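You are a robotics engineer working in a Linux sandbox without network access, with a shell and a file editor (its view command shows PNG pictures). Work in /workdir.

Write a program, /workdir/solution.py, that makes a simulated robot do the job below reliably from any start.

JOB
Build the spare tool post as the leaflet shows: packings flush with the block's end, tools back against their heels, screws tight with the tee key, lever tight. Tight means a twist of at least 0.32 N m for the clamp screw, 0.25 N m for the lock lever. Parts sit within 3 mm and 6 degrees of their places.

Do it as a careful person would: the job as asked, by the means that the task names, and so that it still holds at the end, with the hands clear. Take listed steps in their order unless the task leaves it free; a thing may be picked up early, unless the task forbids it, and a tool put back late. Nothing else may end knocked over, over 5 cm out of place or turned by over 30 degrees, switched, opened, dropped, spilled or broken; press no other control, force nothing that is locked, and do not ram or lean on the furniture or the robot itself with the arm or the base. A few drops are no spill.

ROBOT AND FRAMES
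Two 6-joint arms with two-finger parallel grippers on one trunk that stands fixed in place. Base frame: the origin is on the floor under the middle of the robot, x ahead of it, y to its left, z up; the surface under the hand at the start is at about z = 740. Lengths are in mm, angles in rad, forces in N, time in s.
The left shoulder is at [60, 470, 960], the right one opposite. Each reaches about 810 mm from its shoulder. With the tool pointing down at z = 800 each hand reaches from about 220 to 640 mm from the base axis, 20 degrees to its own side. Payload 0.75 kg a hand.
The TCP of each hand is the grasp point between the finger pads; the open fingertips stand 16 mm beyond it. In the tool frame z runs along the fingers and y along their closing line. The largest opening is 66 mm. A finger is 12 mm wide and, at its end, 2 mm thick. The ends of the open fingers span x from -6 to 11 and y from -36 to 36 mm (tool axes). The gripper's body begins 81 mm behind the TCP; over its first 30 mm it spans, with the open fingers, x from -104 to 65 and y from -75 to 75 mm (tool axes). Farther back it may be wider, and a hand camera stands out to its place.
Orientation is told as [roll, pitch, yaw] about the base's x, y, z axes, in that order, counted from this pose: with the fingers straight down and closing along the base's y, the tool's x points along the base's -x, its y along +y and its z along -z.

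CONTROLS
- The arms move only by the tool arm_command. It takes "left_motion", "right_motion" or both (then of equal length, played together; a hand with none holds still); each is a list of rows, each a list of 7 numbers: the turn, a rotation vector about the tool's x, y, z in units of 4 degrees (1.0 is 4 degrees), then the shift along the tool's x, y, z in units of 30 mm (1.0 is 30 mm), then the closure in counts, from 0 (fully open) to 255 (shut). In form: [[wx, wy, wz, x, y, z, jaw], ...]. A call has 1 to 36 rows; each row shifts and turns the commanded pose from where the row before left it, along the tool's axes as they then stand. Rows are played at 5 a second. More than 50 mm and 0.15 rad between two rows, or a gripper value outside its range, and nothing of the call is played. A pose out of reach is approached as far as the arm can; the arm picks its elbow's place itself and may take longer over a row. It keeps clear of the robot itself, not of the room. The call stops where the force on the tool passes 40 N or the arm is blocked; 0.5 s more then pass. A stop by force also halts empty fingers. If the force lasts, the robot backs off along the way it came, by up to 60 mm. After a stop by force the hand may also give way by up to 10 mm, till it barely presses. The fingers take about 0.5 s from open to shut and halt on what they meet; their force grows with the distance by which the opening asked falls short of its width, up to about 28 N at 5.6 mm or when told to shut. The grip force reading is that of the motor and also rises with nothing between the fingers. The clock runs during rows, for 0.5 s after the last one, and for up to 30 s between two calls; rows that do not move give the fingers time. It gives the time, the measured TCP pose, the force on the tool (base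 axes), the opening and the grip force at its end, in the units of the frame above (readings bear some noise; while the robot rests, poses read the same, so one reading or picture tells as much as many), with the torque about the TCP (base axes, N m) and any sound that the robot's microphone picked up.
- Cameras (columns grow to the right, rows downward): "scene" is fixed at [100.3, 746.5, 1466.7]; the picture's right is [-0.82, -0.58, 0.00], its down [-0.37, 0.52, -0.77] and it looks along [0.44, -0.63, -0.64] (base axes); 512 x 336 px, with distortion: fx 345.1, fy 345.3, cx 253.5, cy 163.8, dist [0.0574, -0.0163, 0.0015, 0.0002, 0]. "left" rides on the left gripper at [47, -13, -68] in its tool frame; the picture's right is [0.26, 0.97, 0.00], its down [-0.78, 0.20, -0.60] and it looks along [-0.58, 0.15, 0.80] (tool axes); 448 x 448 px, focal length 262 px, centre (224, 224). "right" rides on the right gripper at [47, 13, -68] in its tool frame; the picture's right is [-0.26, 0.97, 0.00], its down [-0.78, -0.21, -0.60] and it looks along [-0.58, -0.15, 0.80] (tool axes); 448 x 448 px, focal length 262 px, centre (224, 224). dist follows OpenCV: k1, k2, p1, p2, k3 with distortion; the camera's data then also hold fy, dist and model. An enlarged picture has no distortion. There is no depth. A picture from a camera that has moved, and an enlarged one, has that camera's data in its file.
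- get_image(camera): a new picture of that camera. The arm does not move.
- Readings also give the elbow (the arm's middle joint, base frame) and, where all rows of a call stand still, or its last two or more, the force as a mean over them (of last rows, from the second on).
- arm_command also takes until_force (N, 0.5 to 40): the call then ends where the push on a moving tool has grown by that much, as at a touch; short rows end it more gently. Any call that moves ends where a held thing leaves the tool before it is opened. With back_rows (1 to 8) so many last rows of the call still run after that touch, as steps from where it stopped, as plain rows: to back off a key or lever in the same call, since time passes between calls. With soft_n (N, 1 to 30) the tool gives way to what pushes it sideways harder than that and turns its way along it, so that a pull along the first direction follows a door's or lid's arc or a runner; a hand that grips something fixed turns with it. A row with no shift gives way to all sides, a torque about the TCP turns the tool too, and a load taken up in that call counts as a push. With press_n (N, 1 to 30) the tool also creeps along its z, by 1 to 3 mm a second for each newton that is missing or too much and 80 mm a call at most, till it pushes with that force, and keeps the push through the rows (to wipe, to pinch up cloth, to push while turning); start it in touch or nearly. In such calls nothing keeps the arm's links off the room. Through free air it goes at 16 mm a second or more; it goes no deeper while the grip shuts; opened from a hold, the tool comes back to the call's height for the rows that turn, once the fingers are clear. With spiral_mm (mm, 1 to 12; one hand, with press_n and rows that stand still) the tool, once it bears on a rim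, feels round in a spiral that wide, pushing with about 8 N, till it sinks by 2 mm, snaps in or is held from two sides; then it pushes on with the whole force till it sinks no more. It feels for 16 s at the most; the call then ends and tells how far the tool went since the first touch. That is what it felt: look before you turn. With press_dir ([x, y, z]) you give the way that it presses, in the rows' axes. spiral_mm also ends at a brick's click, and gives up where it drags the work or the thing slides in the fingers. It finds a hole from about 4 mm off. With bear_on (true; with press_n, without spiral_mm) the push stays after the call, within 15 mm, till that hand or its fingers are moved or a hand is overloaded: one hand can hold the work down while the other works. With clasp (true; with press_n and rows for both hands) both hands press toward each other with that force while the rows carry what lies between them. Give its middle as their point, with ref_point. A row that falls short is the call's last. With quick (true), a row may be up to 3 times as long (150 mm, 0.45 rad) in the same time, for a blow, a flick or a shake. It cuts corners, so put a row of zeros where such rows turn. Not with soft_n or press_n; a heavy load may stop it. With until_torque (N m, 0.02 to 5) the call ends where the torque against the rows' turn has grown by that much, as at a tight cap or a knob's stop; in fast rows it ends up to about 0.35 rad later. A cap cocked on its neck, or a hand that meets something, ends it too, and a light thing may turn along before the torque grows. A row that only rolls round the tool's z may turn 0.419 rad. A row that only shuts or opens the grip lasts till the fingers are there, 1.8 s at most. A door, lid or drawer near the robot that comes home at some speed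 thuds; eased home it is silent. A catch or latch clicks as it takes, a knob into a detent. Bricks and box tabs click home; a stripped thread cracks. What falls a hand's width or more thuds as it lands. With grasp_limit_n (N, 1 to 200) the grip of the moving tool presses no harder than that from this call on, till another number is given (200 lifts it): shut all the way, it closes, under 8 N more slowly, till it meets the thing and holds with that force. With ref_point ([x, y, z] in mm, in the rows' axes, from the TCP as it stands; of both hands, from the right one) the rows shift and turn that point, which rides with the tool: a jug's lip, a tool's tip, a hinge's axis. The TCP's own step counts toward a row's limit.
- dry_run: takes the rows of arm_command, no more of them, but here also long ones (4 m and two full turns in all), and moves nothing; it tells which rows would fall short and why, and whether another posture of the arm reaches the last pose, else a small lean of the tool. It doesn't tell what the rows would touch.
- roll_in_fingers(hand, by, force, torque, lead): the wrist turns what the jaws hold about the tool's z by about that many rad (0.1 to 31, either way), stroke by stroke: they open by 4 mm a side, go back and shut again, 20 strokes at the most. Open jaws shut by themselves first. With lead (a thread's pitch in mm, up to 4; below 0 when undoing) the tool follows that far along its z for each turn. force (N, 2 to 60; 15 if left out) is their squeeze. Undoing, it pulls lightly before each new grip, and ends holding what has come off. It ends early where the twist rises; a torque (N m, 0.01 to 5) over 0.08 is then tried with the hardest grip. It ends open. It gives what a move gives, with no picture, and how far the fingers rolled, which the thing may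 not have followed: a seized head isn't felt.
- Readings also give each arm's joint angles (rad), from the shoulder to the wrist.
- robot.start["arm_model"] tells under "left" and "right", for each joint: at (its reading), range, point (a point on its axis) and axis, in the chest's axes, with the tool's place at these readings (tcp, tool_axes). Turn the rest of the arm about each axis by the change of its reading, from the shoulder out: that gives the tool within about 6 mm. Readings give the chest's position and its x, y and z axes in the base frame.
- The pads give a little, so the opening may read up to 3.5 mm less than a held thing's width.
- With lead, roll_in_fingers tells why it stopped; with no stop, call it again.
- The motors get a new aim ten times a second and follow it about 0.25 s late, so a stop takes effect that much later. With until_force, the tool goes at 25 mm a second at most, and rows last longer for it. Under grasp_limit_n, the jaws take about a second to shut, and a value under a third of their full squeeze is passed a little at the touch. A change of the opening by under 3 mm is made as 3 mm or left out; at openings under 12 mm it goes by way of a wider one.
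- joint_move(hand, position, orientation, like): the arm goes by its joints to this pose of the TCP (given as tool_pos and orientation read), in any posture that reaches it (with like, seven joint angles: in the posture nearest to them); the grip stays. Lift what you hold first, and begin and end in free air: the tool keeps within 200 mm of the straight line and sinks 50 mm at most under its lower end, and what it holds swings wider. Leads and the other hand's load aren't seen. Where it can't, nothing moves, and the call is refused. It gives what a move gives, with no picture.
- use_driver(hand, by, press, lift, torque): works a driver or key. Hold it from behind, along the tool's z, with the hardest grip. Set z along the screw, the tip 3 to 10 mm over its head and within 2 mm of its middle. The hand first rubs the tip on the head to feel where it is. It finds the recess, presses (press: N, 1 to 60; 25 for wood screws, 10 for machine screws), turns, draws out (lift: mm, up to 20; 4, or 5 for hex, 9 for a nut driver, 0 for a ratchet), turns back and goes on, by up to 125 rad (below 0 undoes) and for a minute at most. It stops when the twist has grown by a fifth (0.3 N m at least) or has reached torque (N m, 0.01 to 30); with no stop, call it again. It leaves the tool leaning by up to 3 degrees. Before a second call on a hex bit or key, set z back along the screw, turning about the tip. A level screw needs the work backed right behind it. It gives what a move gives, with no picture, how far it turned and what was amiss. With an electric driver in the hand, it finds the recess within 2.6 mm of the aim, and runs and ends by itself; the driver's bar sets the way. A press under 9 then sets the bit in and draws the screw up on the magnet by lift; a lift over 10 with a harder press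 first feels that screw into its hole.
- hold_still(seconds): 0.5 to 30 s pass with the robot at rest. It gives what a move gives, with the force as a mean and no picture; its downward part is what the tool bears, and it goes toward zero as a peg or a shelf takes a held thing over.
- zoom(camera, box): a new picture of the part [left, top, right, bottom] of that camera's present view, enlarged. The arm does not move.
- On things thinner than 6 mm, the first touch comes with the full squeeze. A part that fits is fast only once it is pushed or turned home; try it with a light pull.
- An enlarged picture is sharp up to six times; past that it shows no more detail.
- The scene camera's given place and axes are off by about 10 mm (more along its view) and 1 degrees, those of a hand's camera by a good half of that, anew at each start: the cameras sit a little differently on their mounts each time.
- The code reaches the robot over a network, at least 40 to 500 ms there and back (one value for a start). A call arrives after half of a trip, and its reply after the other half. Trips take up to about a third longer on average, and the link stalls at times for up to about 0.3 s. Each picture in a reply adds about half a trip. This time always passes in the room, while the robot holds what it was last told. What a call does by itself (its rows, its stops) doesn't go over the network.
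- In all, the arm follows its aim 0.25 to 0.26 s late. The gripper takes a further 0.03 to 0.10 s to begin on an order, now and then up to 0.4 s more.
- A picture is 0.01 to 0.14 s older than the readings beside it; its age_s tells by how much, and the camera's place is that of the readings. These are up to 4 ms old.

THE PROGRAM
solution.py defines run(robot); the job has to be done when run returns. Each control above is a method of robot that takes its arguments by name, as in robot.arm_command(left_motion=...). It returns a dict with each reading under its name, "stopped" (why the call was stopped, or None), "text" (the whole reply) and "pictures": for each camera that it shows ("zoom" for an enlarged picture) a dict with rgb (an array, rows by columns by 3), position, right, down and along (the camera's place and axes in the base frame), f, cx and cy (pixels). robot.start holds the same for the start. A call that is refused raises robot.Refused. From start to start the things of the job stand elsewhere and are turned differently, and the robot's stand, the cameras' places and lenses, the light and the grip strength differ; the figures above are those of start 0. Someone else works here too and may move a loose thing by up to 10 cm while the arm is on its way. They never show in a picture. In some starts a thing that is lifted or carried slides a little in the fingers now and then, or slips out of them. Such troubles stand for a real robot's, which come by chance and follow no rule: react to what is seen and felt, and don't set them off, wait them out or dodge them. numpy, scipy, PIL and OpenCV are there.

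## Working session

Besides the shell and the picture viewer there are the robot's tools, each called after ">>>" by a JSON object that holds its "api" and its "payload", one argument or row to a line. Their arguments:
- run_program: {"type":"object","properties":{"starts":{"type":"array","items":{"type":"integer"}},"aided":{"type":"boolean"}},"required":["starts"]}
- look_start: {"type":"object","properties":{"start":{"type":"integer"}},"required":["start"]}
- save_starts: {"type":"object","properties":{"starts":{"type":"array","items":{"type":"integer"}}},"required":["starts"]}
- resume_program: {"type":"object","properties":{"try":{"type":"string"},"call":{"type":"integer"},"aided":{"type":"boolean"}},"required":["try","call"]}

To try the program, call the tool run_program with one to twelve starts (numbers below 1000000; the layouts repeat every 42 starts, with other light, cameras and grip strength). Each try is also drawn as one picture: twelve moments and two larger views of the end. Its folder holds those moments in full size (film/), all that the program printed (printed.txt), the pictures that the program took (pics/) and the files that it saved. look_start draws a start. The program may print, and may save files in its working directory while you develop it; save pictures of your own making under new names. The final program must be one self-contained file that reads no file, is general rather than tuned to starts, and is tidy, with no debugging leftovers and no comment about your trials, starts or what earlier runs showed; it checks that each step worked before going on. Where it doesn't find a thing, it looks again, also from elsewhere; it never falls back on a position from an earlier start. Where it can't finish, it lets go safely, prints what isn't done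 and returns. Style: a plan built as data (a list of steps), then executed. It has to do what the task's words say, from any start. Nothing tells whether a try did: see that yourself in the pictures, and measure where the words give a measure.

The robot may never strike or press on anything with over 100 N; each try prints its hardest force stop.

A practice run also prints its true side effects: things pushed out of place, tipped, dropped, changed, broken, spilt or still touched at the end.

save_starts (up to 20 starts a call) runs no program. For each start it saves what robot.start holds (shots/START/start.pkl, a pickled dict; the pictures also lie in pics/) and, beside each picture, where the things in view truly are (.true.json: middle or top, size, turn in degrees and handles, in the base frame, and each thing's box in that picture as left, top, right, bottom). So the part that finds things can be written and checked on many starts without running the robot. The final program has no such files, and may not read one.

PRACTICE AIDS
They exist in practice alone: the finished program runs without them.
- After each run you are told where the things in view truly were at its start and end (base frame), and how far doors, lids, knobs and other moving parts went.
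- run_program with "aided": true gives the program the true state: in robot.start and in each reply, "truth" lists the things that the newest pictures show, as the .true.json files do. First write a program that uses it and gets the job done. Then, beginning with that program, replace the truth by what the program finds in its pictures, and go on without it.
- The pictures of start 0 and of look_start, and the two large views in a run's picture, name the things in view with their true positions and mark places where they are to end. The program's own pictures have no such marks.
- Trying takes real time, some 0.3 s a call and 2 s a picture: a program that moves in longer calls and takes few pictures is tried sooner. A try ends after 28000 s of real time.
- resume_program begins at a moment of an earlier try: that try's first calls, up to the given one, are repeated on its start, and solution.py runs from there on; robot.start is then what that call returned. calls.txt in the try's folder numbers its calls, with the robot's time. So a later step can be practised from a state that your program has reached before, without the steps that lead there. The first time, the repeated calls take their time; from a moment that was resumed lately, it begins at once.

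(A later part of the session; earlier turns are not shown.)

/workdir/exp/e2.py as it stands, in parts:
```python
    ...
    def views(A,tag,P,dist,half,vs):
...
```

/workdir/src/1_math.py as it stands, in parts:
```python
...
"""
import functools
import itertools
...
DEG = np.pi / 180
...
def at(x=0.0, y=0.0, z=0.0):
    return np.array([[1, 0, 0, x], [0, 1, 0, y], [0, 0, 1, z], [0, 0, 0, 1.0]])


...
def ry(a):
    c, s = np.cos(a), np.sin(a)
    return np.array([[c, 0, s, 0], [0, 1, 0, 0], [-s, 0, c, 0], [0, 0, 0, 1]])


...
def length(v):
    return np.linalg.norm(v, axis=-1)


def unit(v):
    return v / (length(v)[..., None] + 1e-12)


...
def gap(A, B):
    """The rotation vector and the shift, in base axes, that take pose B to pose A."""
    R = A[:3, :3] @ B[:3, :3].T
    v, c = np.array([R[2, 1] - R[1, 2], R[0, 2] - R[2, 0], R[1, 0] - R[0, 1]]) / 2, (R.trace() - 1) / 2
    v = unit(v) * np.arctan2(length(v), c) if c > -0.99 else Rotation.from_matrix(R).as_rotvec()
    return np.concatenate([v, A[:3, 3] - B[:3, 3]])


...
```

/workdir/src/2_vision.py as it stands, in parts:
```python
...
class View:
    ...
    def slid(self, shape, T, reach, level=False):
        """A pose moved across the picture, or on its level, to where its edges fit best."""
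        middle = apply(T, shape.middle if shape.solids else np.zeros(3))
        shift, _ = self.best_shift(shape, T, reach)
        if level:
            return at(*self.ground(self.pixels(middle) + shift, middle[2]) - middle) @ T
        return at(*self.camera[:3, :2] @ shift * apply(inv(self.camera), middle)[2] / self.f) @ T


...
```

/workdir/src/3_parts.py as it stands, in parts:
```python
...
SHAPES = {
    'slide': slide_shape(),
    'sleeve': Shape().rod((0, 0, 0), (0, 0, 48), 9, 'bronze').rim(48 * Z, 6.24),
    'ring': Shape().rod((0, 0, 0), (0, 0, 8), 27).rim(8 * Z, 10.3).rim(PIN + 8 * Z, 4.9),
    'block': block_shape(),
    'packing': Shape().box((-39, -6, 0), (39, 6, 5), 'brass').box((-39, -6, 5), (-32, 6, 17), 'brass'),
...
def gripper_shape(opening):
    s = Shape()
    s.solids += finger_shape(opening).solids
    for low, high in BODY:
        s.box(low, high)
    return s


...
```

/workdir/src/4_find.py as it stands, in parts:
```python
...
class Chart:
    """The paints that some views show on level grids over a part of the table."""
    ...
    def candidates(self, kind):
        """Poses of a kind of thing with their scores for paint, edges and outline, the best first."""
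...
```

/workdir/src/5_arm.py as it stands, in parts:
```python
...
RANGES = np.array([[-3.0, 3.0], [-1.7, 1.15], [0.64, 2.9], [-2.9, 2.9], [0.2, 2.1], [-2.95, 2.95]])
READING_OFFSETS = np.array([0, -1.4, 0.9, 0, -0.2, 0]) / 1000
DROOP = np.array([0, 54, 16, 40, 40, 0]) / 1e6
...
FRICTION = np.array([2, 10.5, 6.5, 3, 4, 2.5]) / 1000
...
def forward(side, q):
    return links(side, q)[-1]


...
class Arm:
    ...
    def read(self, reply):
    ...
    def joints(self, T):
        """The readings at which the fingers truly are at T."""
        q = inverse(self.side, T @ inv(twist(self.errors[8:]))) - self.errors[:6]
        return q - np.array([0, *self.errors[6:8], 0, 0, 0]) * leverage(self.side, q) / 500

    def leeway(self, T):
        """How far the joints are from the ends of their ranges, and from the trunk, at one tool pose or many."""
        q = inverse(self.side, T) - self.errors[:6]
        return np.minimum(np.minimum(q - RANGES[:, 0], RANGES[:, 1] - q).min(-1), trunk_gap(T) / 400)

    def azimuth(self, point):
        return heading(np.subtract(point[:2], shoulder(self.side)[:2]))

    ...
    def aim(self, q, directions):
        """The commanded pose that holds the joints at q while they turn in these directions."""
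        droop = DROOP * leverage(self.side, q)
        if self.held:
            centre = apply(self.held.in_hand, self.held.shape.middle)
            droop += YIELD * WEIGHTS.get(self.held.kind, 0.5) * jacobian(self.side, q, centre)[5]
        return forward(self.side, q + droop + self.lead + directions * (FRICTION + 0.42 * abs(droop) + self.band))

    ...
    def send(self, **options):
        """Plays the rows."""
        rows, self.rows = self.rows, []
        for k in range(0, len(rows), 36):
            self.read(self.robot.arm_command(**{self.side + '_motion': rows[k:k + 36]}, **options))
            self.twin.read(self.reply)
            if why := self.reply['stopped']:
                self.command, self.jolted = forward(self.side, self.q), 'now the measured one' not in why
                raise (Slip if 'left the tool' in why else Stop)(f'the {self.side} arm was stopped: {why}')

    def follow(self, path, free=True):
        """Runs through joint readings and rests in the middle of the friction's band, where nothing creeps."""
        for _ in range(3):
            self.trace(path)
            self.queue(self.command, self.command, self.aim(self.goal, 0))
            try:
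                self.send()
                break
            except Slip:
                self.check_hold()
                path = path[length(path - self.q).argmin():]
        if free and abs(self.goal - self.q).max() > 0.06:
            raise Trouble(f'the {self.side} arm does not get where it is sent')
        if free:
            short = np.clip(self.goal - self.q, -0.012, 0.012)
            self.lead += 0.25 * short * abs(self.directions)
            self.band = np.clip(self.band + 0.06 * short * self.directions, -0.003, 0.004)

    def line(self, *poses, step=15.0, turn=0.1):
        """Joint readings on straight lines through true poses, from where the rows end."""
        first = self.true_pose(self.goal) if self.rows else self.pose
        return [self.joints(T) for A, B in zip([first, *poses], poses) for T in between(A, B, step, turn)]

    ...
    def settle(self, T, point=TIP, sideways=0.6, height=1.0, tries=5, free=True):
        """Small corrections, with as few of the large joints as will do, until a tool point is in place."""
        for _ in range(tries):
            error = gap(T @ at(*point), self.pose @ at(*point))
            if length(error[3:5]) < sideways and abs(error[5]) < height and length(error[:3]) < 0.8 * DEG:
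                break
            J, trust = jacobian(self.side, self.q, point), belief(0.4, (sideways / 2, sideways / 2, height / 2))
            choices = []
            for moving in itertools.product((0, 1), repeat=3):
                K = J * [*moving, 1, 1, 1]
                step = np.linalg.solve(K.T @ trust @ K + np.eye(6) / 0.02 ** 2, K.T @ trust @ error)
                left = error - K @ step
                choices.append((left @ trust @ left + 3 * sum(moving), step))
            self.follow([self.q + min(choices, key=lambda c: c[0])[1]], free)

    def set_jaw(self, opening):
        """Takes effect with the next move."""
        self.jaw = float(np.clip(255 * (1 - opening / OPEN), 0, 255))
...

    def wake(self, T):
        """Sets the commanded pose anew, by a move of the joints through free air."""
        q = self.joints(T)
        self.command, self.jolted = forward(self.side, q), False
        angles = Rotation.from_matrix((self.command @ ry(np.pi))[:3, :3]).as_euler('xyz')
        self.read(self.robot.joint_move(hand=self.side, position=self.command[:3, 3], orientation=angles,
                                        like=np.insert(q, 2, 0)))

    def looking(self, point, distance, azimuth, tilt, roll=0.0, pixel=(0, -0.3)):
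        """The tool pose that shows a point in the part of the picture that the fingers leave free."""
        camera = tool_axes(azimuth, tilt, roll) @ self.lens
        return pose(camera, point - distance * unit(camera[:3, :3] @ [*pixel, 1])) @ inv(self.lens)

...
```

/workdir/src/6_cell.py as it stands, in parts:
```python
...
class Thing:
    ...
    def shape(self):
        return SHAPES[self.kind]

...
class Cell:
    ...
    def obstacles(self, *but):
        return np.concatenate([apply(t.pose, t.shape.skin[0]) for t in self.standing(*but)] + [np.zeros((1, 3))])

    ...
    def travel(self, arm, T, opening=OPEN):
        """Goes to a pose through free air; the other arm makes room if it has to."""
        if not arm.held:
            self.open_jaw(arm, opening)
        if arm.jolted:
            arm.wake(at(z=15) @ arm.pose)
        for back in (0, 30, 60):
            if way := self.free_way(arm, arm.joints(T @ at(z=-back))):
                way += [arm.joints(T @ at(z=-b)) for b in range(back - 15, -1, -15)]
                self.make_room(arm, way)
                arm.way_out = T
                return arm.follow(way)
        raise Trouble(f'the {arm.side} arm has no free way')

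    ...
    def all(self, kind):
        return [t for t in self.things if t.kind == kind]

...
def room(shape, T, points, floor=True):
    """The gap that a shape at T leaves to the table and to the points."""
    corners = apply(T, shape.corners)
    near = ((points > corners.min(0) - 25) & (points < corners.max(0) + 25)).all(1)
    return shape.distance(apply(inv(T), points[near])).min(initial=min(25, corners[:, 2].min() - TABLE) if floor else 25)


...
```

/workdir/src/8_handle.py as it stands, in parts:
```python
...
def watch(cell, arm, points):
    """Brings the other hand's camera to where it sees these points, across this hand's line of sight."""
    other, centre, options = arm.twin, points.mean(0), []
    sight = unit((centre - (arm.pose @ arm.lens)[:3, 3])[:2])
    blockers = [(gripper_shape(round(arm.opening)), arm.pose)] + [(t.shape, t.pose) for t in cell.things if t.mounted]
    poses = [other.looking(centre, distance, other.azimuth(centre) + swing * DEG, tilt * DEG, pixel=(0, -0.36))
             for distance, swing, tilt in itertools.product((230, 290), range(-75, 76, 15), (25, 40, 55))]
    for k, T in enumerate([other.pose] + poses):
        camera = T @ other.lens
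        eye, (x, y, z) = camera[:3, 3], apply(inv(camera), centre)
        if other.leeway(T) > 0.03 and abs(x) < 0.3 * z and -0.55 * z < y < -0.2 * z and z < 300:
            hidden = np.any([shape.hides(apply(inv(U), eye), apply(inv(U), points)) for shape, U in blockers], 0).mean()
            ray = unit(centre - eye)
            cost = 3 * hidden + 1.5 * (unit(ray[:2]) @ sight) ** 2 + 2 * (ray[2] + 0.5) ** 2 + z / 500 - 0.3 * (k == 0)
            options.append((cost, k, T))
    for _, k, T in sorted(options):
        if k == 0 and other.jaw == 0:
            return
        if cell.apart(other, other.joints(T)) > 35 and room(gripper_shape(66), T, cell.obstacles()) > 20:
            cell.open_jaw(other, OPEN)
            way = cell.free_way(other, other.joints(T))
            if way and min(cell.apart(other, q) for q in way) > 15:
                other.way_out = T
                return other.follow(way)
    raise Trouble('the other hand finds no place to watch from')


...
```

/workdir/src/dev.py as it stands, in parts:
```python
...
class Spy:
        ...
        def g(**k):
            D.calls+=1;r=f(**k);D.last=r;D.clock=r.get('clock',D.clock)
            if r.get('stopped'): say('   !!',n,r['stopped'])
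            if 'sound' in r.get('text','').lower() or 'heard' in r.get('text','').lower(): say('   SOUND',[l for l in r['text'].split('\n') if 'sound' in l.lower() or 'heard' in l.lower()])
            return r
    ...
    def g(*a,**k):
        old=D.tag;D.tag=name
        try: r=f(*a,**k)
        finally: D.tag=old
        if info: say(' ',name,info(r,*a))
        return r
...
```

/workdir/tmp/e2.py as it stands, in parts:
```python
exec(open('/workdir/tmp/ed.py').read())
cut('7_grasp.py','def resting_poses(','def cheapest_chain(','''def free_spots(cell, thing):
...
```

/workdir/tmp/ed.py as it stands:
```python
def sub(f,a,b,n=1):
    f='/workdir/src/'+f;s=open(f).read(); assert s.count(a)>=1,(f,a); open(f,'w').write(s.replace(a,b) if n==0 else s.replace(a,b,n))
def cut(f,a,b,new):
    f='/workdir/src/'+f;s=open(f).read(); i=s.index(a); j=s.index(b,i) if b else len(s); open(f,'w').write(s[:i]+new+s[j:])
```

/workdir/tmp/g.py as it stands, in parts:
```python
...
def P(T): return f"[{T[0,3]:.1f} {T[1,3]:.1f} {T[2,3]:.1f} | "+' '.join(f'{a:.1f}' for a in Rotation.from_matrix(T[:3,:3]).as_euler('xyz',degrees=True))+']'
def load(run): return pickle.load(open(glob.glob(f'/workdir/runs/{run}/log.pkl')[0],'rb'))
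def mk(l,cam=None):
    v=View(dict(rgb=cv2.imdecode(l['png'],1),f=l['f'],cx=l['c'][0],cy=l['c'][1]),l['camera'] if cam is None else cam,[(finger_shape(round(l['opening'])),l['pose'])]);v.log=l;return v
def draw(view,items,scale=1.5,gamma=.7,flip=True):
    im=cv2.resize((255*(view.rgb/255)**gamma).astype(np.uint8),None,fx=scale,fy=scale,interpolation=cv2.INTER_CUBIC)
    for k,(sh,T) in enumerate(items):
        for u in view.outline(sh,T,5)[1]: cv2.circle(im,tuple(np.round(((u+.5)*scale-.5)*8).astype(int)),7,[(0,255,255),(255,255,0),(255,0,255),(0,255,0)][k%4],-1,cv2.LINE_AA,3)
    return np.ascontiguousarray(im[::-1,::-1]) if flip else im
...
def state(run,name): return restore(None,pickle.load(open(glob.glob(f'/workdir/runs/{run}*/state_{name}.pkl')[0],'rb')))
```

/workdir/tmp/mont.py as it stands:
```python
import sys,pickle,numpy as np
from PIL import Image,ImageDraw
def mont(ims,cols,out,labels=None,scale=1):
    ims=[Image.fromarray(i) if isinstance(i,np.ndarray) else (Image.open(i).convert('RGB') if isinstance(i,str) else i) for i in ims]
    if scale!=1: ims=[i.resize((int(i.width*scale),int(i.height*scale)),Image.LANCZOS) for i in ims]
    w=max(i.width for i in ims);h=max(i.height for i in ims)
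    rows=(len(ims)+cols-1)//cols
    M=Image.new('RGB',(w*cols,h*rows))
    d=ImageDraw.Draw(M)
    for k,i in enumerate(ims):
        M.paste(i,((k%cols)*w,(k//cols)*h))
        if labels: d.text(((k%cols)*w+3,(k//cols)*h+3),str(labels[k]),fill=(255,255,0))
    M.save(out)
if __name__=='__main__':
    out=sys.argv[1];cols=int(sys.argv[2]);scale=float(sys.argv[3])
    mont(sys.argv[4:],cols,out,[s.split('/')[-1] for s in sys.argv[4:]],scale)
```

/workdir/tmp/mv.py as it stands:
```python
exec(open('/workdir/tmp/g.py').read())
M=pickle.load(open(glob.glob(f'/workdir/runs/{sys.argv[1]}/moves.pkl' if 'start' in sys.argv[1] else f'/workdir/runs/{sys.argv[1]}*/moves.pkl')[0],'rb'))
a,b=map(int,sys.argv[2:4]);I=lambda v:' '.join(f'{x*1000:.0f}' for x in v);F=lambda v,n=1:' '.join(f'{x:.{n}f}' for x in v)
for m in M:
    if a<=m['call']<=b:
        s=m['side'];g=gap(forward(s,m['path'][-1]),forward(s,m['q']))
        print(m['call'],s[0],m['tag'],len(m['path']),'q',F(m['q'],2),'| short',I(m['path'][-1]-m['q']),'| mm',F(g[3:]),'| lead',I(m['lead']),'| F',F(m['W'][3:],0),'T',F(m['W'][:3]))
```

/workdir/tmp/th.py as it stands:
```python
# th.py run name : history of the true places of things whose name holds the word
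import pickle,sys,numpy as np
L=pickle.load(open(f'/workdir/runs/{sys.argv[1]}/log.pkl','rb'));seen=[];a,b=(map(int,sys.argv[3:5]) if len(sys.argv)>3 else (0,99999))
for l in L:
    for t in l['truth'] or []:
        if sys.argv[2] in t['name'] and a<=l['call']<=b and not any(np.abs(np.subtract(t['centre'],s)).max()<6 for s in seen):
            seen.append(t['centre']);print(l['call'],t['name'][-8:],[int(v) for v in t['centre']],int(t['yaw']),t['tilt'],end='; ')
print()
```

View /workdir/tmp/m.png

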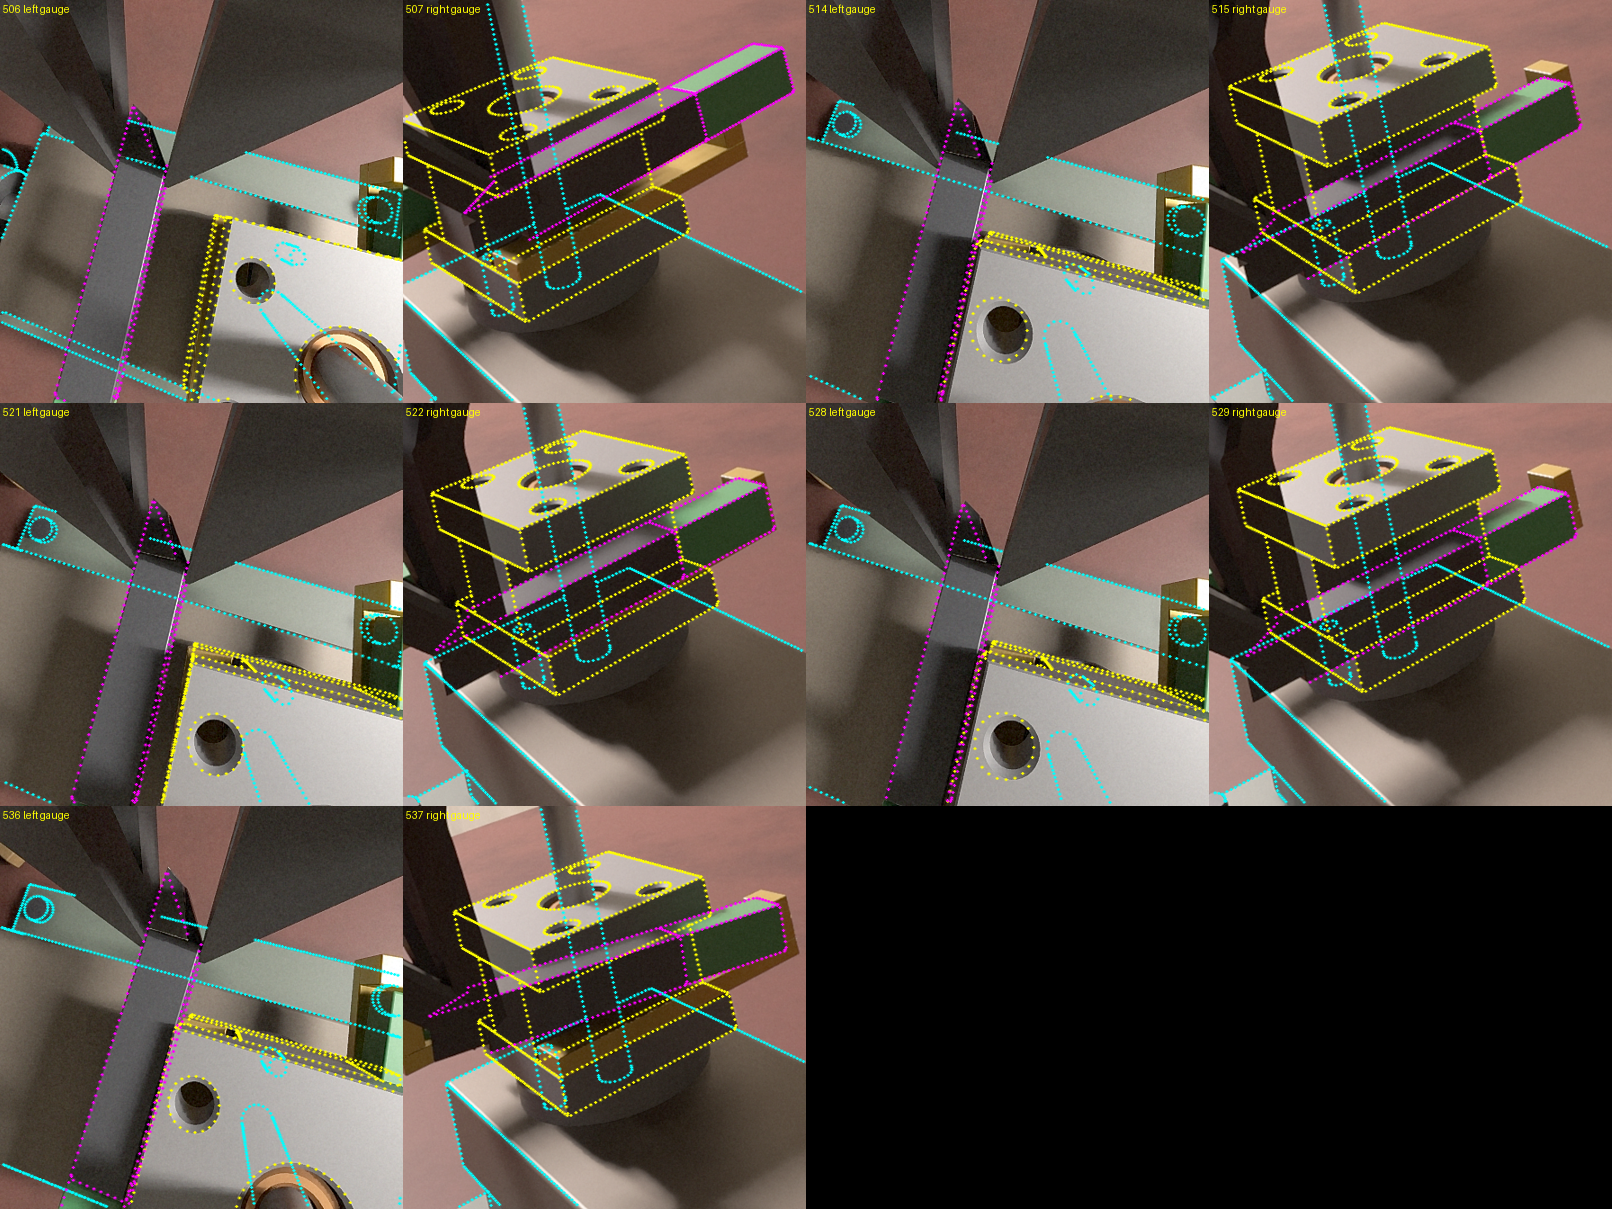

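```bash
cd /workdir && python - <<'E'
import pickle,glob,re
s=pickle.load(open(glob.glob('shots/*/start.pkl')[0],'rb'))
for j in s['arm_model']['right']['joints'] if 'joints' in s['arm_model']['right'] else [s['arm_model']['right']]: print(j)
E
W=175 ./L 058_start2 190 700 | grep -v "beside" | cut -c1-170| head -70
```

```text
{'at': [1.09676, 0.61628, 0.0, 0.61558, 0.0007, 1.92353, 1.09607], 'range': [[-3.05433, 3.05433], [-1.81514, 1.22173], [0.0, 0.0], [0.03491, 3.10669], [-3.05433, 3.05433], [-1.8326, 2.19911], [-3.05433, 3.05433]], 'point': [[60.0, -470.0, -48.1], [60.0, -470.0, 0.0], [60.0, -470.0, 0.0], [161.3, -272.5, 210.4], [247.4, -104.7, 276.9], [290.5, -20.7, 310.2], [289.7, -22.0, 205.4]], 'axis': [[0.0, 0.0, 1.0], [-0.8898, 0.4564, 0.0], [0.0, 0.0, 0.0], [-0.8898, 0.4564, 0.0], [0.4304, 0.8391, 0.3326], [-0.8899, 0.4562, 0.0007], [-0.0069, -0.012, -0.9999]], 'slides': [False, False, False, False, False, False, False], 'tcp': [289.1, -23.1, 110.4], 'tool_axes': [[-1.0, -0.0002, 0.0061], [-0.0002, 0.9999, -0.012], [-0.0061, -0.012, -0.9999]]}
/workdir/runs/058_start2
 190 435s released (rot [-0.21 0.14 -0.49] mm [1.39 -0.48 0.47]) ([460.0, 79.0, 823.0], -91.0, 0)
 190 435s ##### put packing 1 in
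 194 444s inspect packing True [311.8 409.2 747.9 | 8.9 5.6 -45.7] (rot [5.14 -1.59 -3.72] mm [0.08 1.15 -2.02])
 206 469s take packing left skew 0 moved (rot [0.46 0.2 0.64] mm [-2.39 -0.68 -1.73]) opening 5.9 of 7 tilt 44 score 0.45
 221 496s inside (rot [-17.73 0.27 0.1] mm [2.25 0.19 -2.05])
 232 524s off packing 0 [-0.38 0.19 0.37] [1.98 0.26 0.2] (-91.0, 0, [[-10.4, 21.8]])
 250 563s off packing 0 [-0.44 0.45 -0.44] [0.42 0.24 -0.01] (-91.0, 0, [[-12.4, 21.8]])
 250 563s ##### put packing 2 in
 254 573s inspect packing True [272.5 302.2 736.6 | -10.0 -5.2 58.7] (rot [17.36 -0.89 -178.3] mm [1.46 -0.33 -3.74])
 263 591s !! arm_command stopped in row 4 (left hand): the force on the tool passed its limit at 46 N
   TB follow,send Stop: the left arm was stopped: stopped in row 4 (left hand): the force on the tool passed its limit at 46 N (
 272 614s inspect packing True [272.4 303.1 740.4 | -11.2 -10.9 60.0] (rot [4.29 -3.99 1.59] mm [2.08 1.39 2.58])
 283 640s take packing left skew 0 moved (rot [-0.7 0.81 0.39] mm [0.92 4.76 1.11]) opening 10.9 of 12 tilt 23 score 0.50
 325 710s inside (rot [-0.13 -0.47 1.09] mm [-2.4 -10.52 1.57])
   TB put_in_slot,slide_in Trouble: the packing does not go into its slot
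 344 760s inspect packing True [370.9 265.8 736.3 | 3.4 -1.0 -89.0] (rot [5.53 -1.93 -178.85] mm [2.15 -15.41 -2.83])
 357 787s take packing left skew 0 moved (rot [-0.04 0.04 0.08] mm [-0.4 -0.58 0.05]) opening 10.9 of 12 tilt 14 score 0.97
 383 832s inside (rot [-0.2 -0.01 -0.18] mm [-0.54 0.62 -0.32])
 394 862s off packing 1 [-0.07 -0.38 0.58] [19.81 -0.68 0.33] (-91.0, 0, [[-12.4, 21.8], [-6.6, -20.1]])
 409 897s off packing 1 [0.31 0.24 0.68] [-0.15 -0.19 0.15] (-90.0, 0, [[-12.0, 22.0], [13.0, -20.0]])
 409 897s ##### put tool 1 in
 414 910s inspect tool True [511.2 352.7 740.0 | 0.5 -0.3 -134.3] (rot [-0.5 -0.07 -0.2] mm [0.6 1.44 0.41])
 429 940s take tool left skew 0 moved (rot [0.8 0.73 0.05] mm [-0.65 0.56 -1.41]) opening 11.1 of 12 tilt 8 score 0.89
 430 945s !! arm_command stopped in row 18 (left hand): the held thing left the tool
   TB follow,send Slip: the left arm was stopped: stopped in row 18 (left hand): the held thing left the tool; the commanded pos
   TB follow,check_hold Slip: the tool is not in the fingers
 438 963s inspect tool False [510.6 353.2 738.6 | -0.6 -0.2 -134.3] (rot [0. 0. 0.] mm [0. 0. 0.])
 472 1043s inspect tool True [501.1 285.1 738.9 | -0.0 -0.2 85.4] (rot [0.22 0.04 -0.27] mm [0.54 0.78 -0.81])
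 480 1063s take tool left skew 0 moved (rot [0.06 0.02 0.25] mm [-0.59 -0.24 -0.03]) opening 11.1 of 12 tilt 8 score 0.89
 507 1109s !! arm_command stopped in row 5 (left hand): the force on the tool passed its limit at 40 N
   TB follow,send Stop: the left arm was stopped: stopped in row 5 (left hand): the force on the tool passed its limit at 40 N (
 520 1146s inspect tool True [337.5 251.8 738.9 | -0.1 -0.2 -122.4] (rot [1.68 0.85 -1.66] mm [1.59 -5.98 -0.85])
 537 1182s take tool left skew 0 moved (rot [-0.02 0.24 0.19] mm [-1.35 -0.13 0.42]) opening 11.1 of 12 tilt 23 score 0.84
 558 1221s inside (rot [-0.56 0.67 -0.06] mm [-3.34 -0.53 -2.59])
 577 1249s inside (rot [-0.37 1.87 0.95] mm [-2.94 0.9 -3.48])
 596 1276s inside (rot [0.12 0.96 0.9] mm [-2.16 0.57 -3.13])
 604 1291s off tool 0 [-0.35 -0.36 -0.67] [-1.75 -0.72 -4.49] (-86.0, 0, [[12.6, -20.9], [4.5, 20.7]])
   TB set_right,shift,best Trouble: no hand can get at the tool
 612 1313s off tool 0 [-1.15 -0.26 -0.79] [-2.04 -0.81 -4.67] (-86.0, 0, [[12.6, -20.9], [4.5, 20.7]])
   TB set_right,shift,best Trouble: no hand can get at the tool
 616 1326s real 1378 cpu 125
```

```bash
cd /workdir && cat > tmp/short.py <<'E'
exec(open('/workdir/tmp/g.py').read())
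for s in (0,1,2,7,10,11):
    M=pickle.load(open(f'/workdir/runs/058_start{s}/moves.pkl','rb'))
    C=np.array([m['cmd'] for m in M]);Q=np.array([m['q'] for m in M]);Pp=np.concatenate([m['path'] for m in M])
    print(s,'cmd',C.min(0),C.max(0),'path',Pp.min(0),Pp.max(0))
    last={}
    for m in M:
        big=abs(m['lead']).max()>0.014
        if big and not last.get(m['side']): print('   ',m['call'],m['side'],m['tag'],m['q'],m['lead']*1000)
        last[m['side']]=big
E
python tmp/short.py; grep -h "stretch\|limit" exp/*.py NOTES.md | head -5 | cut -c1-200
```

```text
0 cmd [-0.69 -0.2   0.66 -2.16  0.33 -2.73] [1.02 0.98 2.28 2.28 1.58 2.75] path [-0.77 -0.4   0.66 -3.08  0.33 -3.11] [1.02 1.02 2.41 3.15 1.58 3.15]
    178 right  [ 0.14 -0.18  1.91  0.06  1.39  0.01] [-0.04 -6.52 14.51  0.64 -9.95 -2.76]
    194 left  [ 0.94  0.85  1.15 -1.19  0.83  1.7 ] [ -0.27 -13.    14.89  -8.98  -0.7    8.43]
1 cmd [ 0.05 -0.27  0.7  -1.89  0.39 -2.57] [1.24 0.99 2.28 1.4  1.7  2.47] path [ 0.05 -0.36  0.7  -1.89  0.38 -2.57] [1.24 1.02 2.28 1.39 1.7  2.47]
    257 right take [ 0.96  0.77  1.39  0.74  0.5  -1.22] [  4.04   8.84  -4.98 -11.62   1.49  14.1 ]
2 cmd [-0.21 -0.46  0.68 -1.82  0.26 -2.85] [1.51 0.79 2.53 1.97 1.72 2.55] path [-0.21 -0.45  0.7  -1.82  0.26 -2.85] [1.5  0.8  2.54 1.97 1.73 2.55]
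    293 left  [ 1.    0.67  1.42 -0.54  0.83  1.37] [-0.02 14.14 -3.54  6.1   2.54 -0.16]
    319 left  [ 0.94  0.73  1.22 -0.28  1.02  1.14] [-0.51 14.59 -6.36 12.83  2.24 -5.58]
    434 right  [ 0.18 -0.15  1.88 -0.05  1.43 -0.06] [  3.05  10.83 -14.51  -2.43   2.94   2.23]
    464 right  [ 0.99  0.1   1.74 -0.04  1.31 -0.04] [  4.36  10.9  -15.36  -0.42   2.96   2.4 ]
7 cmd [-0.17 -0.32  0.66 -2.16  0.37 -2.87] [1.26 1.09 2.4  2.67 1.54 2.52] path [-0.17 -0.37  0.67 -2.16  0.27 -2.88] [1.27 1.11 2.4  2.69 1.54 2.51]
    358 right  [ 0.5   0.69  1.38  1.04  0.87 -1.71] [ -3.54   9.93  13.74 -16.36  -6.36   3.38]
    705 right  [ 0.99  0.62  1.77 -2.11  0.62 -0.69] [ -2.99  14.41   9.24 -11.29   5.     5.25]
    749 right  [ 0.93  0.88  0.84 -0.45  1.24 -1.52] [-1.7  11.78 14.2  -3.38 -0.97 -1.4 ]
    843 right  [ 0.47  0.61  1.71  1.59  0.78 -2.21] [ -4.18  13.18  11.54 -14.13  -9.22   2.15]
    845 right  [ 0.47  0.62  1.71  1.6   0.78 -2.22] [ -4.18  13.18  11.54 -15.36 -10.54   3.15]
    990 right gauge [ 1.01  0.18  2.11 -1.76  0.37  2.03] [ -0.    10.42   6.74 -15.47   2.56  12.23]
    1076 right  [ 0.71  0.83  0.94  0.11  1.01 -0.19] [  0.11  10.25   7.41 -14.19   3.16   9.2 ]
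    1097 right  [ 0.71  0.83  0.94  0.11  1.01 -0.46] [  0.11  12.78  11.34 -14.65   1.15   8.46]
    1112 right  [ 0.71  0.83  0.95  0.11  1.   -0.46] [  0.11  14.    11.34 -13.38   2.79   7.11]
    1116 right  [ 0.72  0.83  0.95  0.11  1.01 -0.45] [  0.11  13.04  11.34 -14.12   2.84   9.3 ]
    1124 right  [ 0.72  0.83  0.94  0.11  1.01 -0.45] [  0.11  12.11  11.34 -14.48   2.36   8.83]
    1129 right  [ 0.72  0.83  0.95  0.1   1.   -0.44] [  0.11  12.26  10.52 -14.17   3.84   7.78]
10 cmd [-0.61 -0.44  0.67 -1.92  0.25 -2.77] [1.43 1.04 2.59 2.42 1.69 2.68] path [-0.61 -0.44  0.68 -1.92  0.25 -2.77] [1.43 1.07 2.59 2.41 1.69 2.68]
    212 left take [ 0.24  0.57  2.11  1.91  0.69 -2.57] [  0.11  -6.41  -4.57 -13.61   1.31  16.44]
    494 left  [0.65 0.47 1.81 1.54 0.42 1.32] [  1.71   6.59  -9.06 -14.82   2.92  15.5 ]
    556 left  [ 0.76  0.61  1.35  0.25  0.85 -1.02] [  1.14   8.61 -14.51  -2.59  11.1    4.24]
    694 right  [ 0.89  0.78  1.05 -0.02  0.99  1.56] [  2.89   9.68 -14.7   -2.12   9.31   4.21]
    703 right  [ 0.9   0.71  1.07 -0.03  1.06  0.35] [  2.89   8.54 -14.42  -1.91   6.23   4.37]
    739 left take [ 0.67  0.58  2.14  1.76  0.6  -2.29] [  0.83  -2.88 -12.82 -15.88   2.24  14.33]
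    761 left  [0.72 0.5  1.58 0.44 0.45 2.56] [  1.83   5.91 -14.99  -6.9   11.39   5.62]
    966 right  [0.73 0.86 0.95 0.44 1.05 0.73] [  1.18   9.11 -14.16   1.35   9.67   7.1 ]
11 cmd [-0.46 -0.67  0.55 -1.95  0.27 -2.9 ] [1.49 1.16 2.55 2.61 1.8  2.49] path [-0.45 -0.66  0.48 -1.97  0.26 -2.9 ] [1.48 1.18 2.56 2.63 1.83 2.52]
    437 left take [-0.18  0.41  2.2   0.9   0.56 -1.94] [  1.49  -0.43   8.76 -12.84  -2.91  14.32]
    517 left  [ 1.13  0.76  1.19 -0.38  1.09 -1.73] [-4.13 14.52  7.26 -7.24  4.26  5.95]
    583 left take [ 0.37  0.47  2.21 -0.88  0.66  2.38] [-1.   10.55  8.78 -9.73 14.45 13.  ]
    601 left  [ 1.13  0.71  1.33 -0.54  0.92  1.45] [-0.23 15.1   4.88  2.45  9.16  4.18]
    674 right take [ 0.12  0.3   2.17 -0.44  0.65 -0.65] [ -4.02   9.78  -7.66  -0.12 -14.04  -1.07]
    687 right  [ 1.21  0.69  1.63 -1.89  0.71  2.42] [ -4.     6.     0.13 -15.72  -4.2   13.95]
    707 left  [ 0.88  0.48  1.54  0.05  0.77 -1.54] [ 3.85 14.47  3.39 -1.7   5.27  8.57]
    1044 right take [0.18 0.27 2.54 0.48 0.56 1.15] [ -7.59   6.37 -14.08 -10.93   5.78   0.8 ]
    1073 left  [ 0.12 -0.17  1.9   0.08  1.41  0.02] [  4.48  14.03  10.13 -10.43  -2.05  13.19]
    1094 right  [ 0.83  0.78  1.03  0.32  1.08 -2.89] [ -4.77   8.14 -14.95  -1.69   8.23  -4.18]
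    1158 left gauge [0.89 0.08 1.73 0.05 0.89 0.05] [  8.17  11.51   9.09 -13.59   5.49  16.13]
    1164 right  [ 0.16 -0.17  1.89  0.03  1.41  0.1 ] [ -5.78  10.9  -14.87   0.82   4.43 -10.41]
    1173 right  [0.9  0.43 1.52 0.04 0.66 0.07] [ -4.07  12.76 -15.58   0.64   2.87  -8.73]
                    arm.send(grasp_limit_n=FORCE);cell.view(arm);say(k,'shut',arm.opening,arm.reply[arm.side+'_grasp_force'],ktr(head),parts())
            arm.send(grasp_limit_n=FORCE)
```

```bash
cd /workdir && cat > tmp/ins.py <<'E'
# ins.py run kind call call x y : replay an inspect
exec(open('/workdir/tmp/g.py').read())
run,kind=sys.argv[1:3];L=load(run);ims=[];lab=[]
for spec in sys.argv[3:]:
    a,b,x,y=map(int,spec.split(','));views=[mk(l) for l in L if a<=l['call']<=b]
    reach=SHAPES[kind].radius+14;c=np.array([x,y]);ch=Chart(views,c-reach-10,c+reach+10);cs=ch.candidates(kind)
    print([(t['name'],t['centre'],t['yaw'],t['tilt']) for t in views[-1].log['truth'] or [] if length(np.subtract(t['centre'][:2],c))<40])
    for s,T in cs[:4]: print(round(s,2),P(T))
    for v in views: ims.append(draw(v,[(SHAPES[kind],T) for s,T in cs[:2]],1.0));lab.append(str(v.log['call']))
mont(ims,min(4,len(ims)),'tmp/m.png',lab)
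E
python tmp/ins.py 058_start2 packing 251,254,272,302 269,272,272,302 340,344,370,275 191,194,312,409
```

```text
[('heeled packing', [270.0, 300.0, 748.0], 148.0, 0)]
0.79 [272.5 302.2 736.6 | -9.9 -5.2 58.7]
0.78 [272.4 303.6 741.0 | -10.5 -14.4 60.5]
0.78 [271.0 301.4 739.3 | 3.4 -1.1 -122.5]
0.75 [271.0 301.4 739.6 | 3.5 -1.0 -122.5]
[('heeled packing', [270.0, 300.0, 748.0], 148.0, 0)]
0.78 [272.4 303.1 740.4 | -11.2 -10.9 60.0]
0.78 [271.0 301.3 739.4 | 3.2 -1.3 -122.4]
0.76 [271.0 301.3 739.7 | 3.4 -1.0 -122.4]
0.74 [271.0 301.3 739.6 | 3.3 -1.3 -122.4]
[('heeled packing', [369.0, 264.0, 748.0], -178.0, 0)]
0.81 [370.9 265.8 736.3 | 3.4 -1.0 -89.0]
0.79 [370.9 265.7 736.5 | 3.4 -1.2 -89.1]
0.77 [371.6 268.2 735.1 | -11.3 -9.7 93.0]
0.76 [371.0 265.7 736.9 | 6.5 -0.8 -88.9]
[('heeled packing', [313.0, 408.0, 758.0], -132.0, 27), ('packing rest', [303.0, 427.0, 747.0], -59.0, 0)]
0.57 [311.8 409.2 747.9 | 8.8 5.6 -45.7]
0.55 [311.7 409.1 748.3 | 8.3 6.2 -45.6]
0.53 [311.5 409.5 748.5 | -9.9 -10.5 135.2]
0.52 [311.7 409.1 748.5 | 8.7 6.1 -45.6]
```

View /workdir/tmp/m.png

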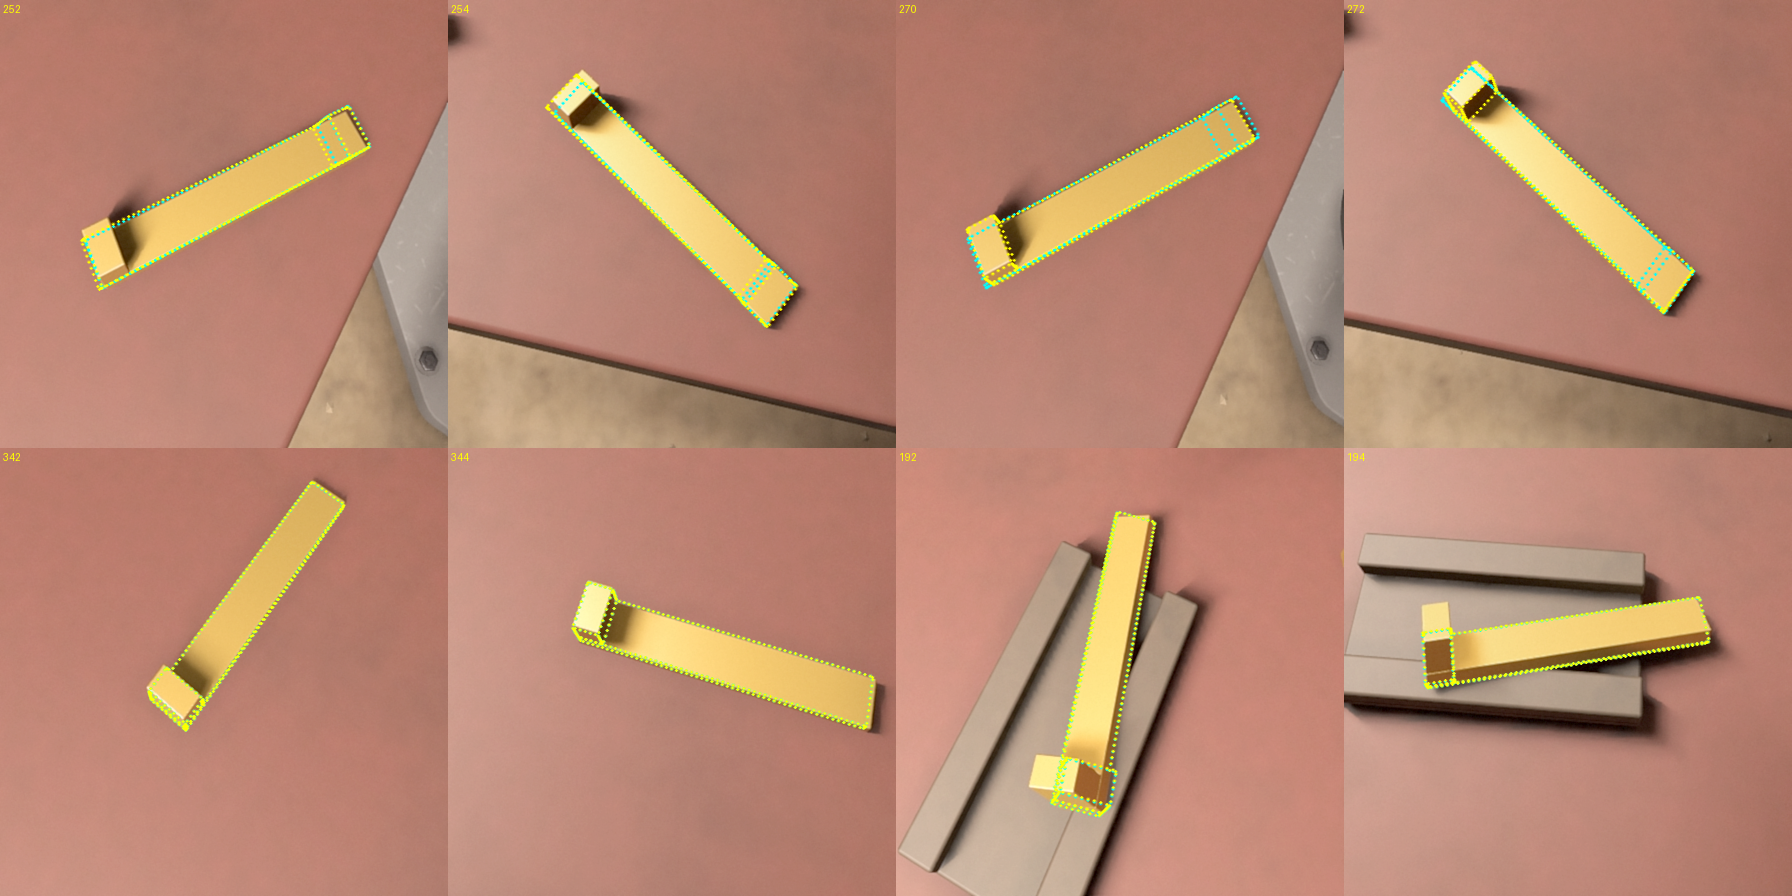

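```bash
cd /workdir && cp -r src tmp/src_058 && cat > tmp/e1.py <<'E'
exec(open('/workdir/tmp/ed.py').read())
f='5_arm.py'
sub(f,"READING_OFFSETS =","STOPS = np.array([[-3.03, 3.03], [-1.8, 1.2], [0.61, 3.08], [-3.03, 3.03], [0.1, 2.18], [-3.03, 3.03]])\nREADING_OFFSETS =")
sub(f,"        return forward(self.side, q + droop + self.lead + directions * (FRICTION + 0.42 * abs(droop) + self.band))",
"        friction = FRICTION + 0.42 * abs(droop) + self.band\n        return forward(self.side, np.clip(q + droop + self.lead + directions * friction, *STOPS.T))")
cut(f,"            if why := self.reply['stopped']:","    def follow(","""            if why := self.reply['stopped'] or 'out of reach' in self.reply['text'] and 'a pose is out of reach':
                self.command, self.jolted = forward(self.side, self.q), True
                with contextlib.suppress(self.robot.Refused):
                    self.wake(self.pose)
                raise (Slip if 'left the tool' in why else Stop)(f'the {self.side} arm was stopped: {why}')

""")
sub(f,"            self.lead += 0.25 * short * abs(self.directions)","            self.lead = np.clip(self.lead + 0.25 * short * abs(self.directions), -0.02, 0.02)")
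sub(f,"""        for _ in range(tries):
            error = gap(T @ at(*point), self.pose @ at(*point))
""","""        learned = self.lead, self.band
        for _ in range(tries):
            error = gap(T @ at(*point), self.pose @ at(*point))
""")
sub(f,"""            self.follow([self.q + min(choices, key=lambda c: c[0])[1]], free)
""","""            self.follow([self.q + min(choices, key=lambda c: c[0])[1]], free)
        if length(gap(T @ at(*point), self.pose @ at(*point))[3:]) > 3.5:
            self.lead, self.band = learned
""")
cut(f,"    def wake(self, T):","    def looking(","""    def wake(self, T):
        \"\"\"Sets the commanded pose anew, by a move of the joints.\"\"\"
        q = self.joints(T)
        command = self.aim(q, 0)
        angles = Rotation.from_matrix((command @ ry(np.pi))[:3, :3]).as_euler('xyz')
        self.read(self.robot.joint_move(hand=self.side, position=command[:3, 3], orientation=angles,
                                        like=np.insert(q, 2, 0)))
        self.command, self.jolted = command, False

""")
sub('1_math.py',"import functools","import contextlib\nimport functools")
f='2_vision.py'
sub(f,"        if level:\n            return at(*self.ground","        if level and unit(middle - self.camera[:3, 3])[2] < -0.35:\n            return at(*self.ground")
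f='6_cell.py'
sub(f,"""                arm.way_out = T
                return arm.follow(way)
""","""                return arm.arrive(way)
""")
sub(f,"        if arm.jolted:\n            arm.wake(at(z=15) @ arm.pose)","        if arm.jolted:\n            arm.wake(arm.pose)")
sub('5_arm.py',"    def line(self,","""    def arrive(self, path):
        \"\"\"Follows a path through free air to a pose that the hand can come back to.\"\"\"
        self.way_out = None
        self.follow(path)
        self.way_out = self.pose

    def line(self,""")
sub('8_handle.py',"""                other.way_out = T
                return other.follow(way)""","""                return other.arrive(way)""")
E
python tmp/e1.py; cat > tmp/d1.py <<'E'
exec(open('/workdir/tmp/g.py').read())
c=state('058_start7','1');t=c.all('sleeve')[0];print(P(t.pose),[(x.kind,P(x.pose)) for x in c.things if length(x.middle-t.middle)<330 and x.kind in('leaflet','key','lever','key block')])
for arm in c.arms:
  for swing in (-.6,.6,0):
    print(arm.side,swing,[(round(float(arm.leeway(T)),2),round(room(gripper_shape(66),T,c.obstacles()))) for tilt in range(0,70,10) for T in [arm.looking(t.middle,150+1.3*(t.shape.radius+14),arm.azimuth(t.middle)+swing,tilt*DEG,pixel=(0,-.42))]])
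E
python tmp/d1.py; ./L 058_start7 60 150 | head -30
```

```text
[586.1 -222.0 739.9 | 0.0 -0.1 0.0] [('key block', '[588.9 -440.9 740.3 | -0.1 -0.1 23.4]'), ('key', '[588.6 -440.3 746.1 | 0.1 0.2 -65.2]'), ('lever', '[559.1 -324.1 740.1 | 0.0 0.0 -28.4]')]
left -0.6 [(-0.45, 25), (-0.45, 25), (-0.45, 25), (-0.45, 25), (-0.45, 13), (-0.45, 1), (-0.45, 2)]
left 0.6 [(-0.45, 25), (-0.45, 25), (-0.45, 25), (-0.45, 25), (-0.45, 25), (-0.45, 21), (-0.45, 9)]
left 0 [(-0.45, 25), (-0.45, 25), (-0.45, 25), (-0.45, 20), (-0.45, -10), (-0.45, -13), (-0.12, -13)]
right -0.6 [(-0.09, 25), (0.25, 25), (0.25, 25), (0.25, 25), (0.25, 25), (0.31, 25), (0.22, 10)]
right 0.6 [(-0.06, 25), (0.25, 25), (0.25, 25), (0.25, 25), (0.25, 25), (0.25, 21), (0.25, 17)]
right 0 [(-0.06, 25), (0.25, 25), (0.25, 25), (0.21, 25), (-0.14, 25), (-0.27, 25), (-0.27, 12)]
/workdir/runs/058_start7
 70 140s ##### bring the parts within reach
 70 140s ##### put the sleeve on
 74 178s inspect sleeve False [586.1 -222.0 739.9 | 0.0 -0.1 0.0] (rot [0. 0. 0.] mm [0. 0. 0.])
 108 267s inspect sleeve False [586.2 -221.9 739.9 | -0.0 -0.1 0.0] (rot [0. 0. 0.] mm [0. 0. 0.])
 142 356s inspect sleeve False [585.8 -223.2 740.2 | -0.1 0.0 0.0] (rot [0. 0. 0.] mm [0. 0. 0.])
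```

```bash
cd /workdir && python tmp/mv.py 058_start7 69 76 | cut -c1-150; python tmp/ins.py 058_start7 sleeve 71,74,586,-222; python tmp/th.py 058_start7 sleeve; ./L 058_start7 140 226 | head
```

```text
70 r  12 q 0.19 -0.16 1.89 -0.04 1.37 0.01 | short -3 -3 4 1 -2 -0 | mm -0.6 -0.8 -0.2 | lead -1 3 -2 0 1 -2 | F 4 1 2 T -0.1 0.2 -0.0
71 r inspect 12 q 0.52 0.70 1.06 -0.15 1.20 0.68 | short 3 4 -6 -2 2 7 | mm 0.3 1.5 -0.4 | lead -2 2 -2 1 1 -2 | F -5 -3 -2 T 0.0 -0.2 0.0
73 r inspect 11 q 0.40 0.70 1.07 0.07 1.19 -0.69 | short 0 1 -3 2 1 -6 | mm 0.2 0.6 0.3 | lead -1 3 -3 0 1 -0 | F -8 -4 -3 T 0.1 -0.2 -0.0
75 l  4 q 0.37 -0.17 2.09 0.06 1.22 -0.04 | short 0 1 -2 1 -1 -2 | mm 0.7 -0.6 0.4 | lead -2 1 -1 1 0 -2 | F -0 1 -3 T -0.1 -0.1 0.0
[('bronze pivot sleeve', [593.0, -220.0, 764.0], -105.0, 0)]
0.28 [578.9 -222.0 746.1 | -1.5 89.9 -10.8]
0.27 [626.1 -229.6 746.1 | 175.7 89.7 -13.4]
0.25 [580.5 -228.5 747.4 | -179.8 90.0 -131.8]
0.23 [602.9 -202.5 746.8 | 1.6 89.4 -126.8]
2 t sleeve [593, -220, 764] -105 0; 200 t sleeve [511, -70, 925] -152 1; 209 t sleeve [510, -70, 819] -152 0; 
/workdir/runs/058_start7
 142 356s inspect sleeve False [585.8 -223.2 740.2 | -0.1 0.0 0.0] (rot [0. 0. 0.] mm [0. 0. 0.])
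 176 446s inspect sleeve False [585.6 -222.4 739.8 | -0.0 -0.0 0.0] (rot [0. 0. 0.] mm [0. 0. 0.])
   TB thread_on,fetch,locate Trouble: no sleeve is found
 184 462s inspect sleeve True [586.5 -222.8 739.6 | 0.1 -0.5 0.0] (rot [0.11 -0.41 0.01] mm [0.83 -0.39 -0.25])
 196 492s take sleeve right skew 0 moved (rot [0.68 -0.08 0.09] mm [0.82 0.01 1.53]) opening 16.7 of 18 tilt 46 score 0.80
 205 519s hover sleeve 99.7 [-0.19 -0.45 0.5] [-1.97 -1.05 -8.35] left [-0.15 0.37 -0.95]
 206 521s entry [-0.42 -1.45 -1.48] [0.5, 1.8, -1.5]
 210 528s seated (rot [-0.37 0.24 -0.18] mm [0.71 -0.05 1.66]) [0.7, 1.1, -1.3]
 214 534s released (rot [-0.11 -0.34 -0.13] mm [-0.08 -0.39 1.29]) ([510.0, -70.0, 818.0], -152.0, 0)
```

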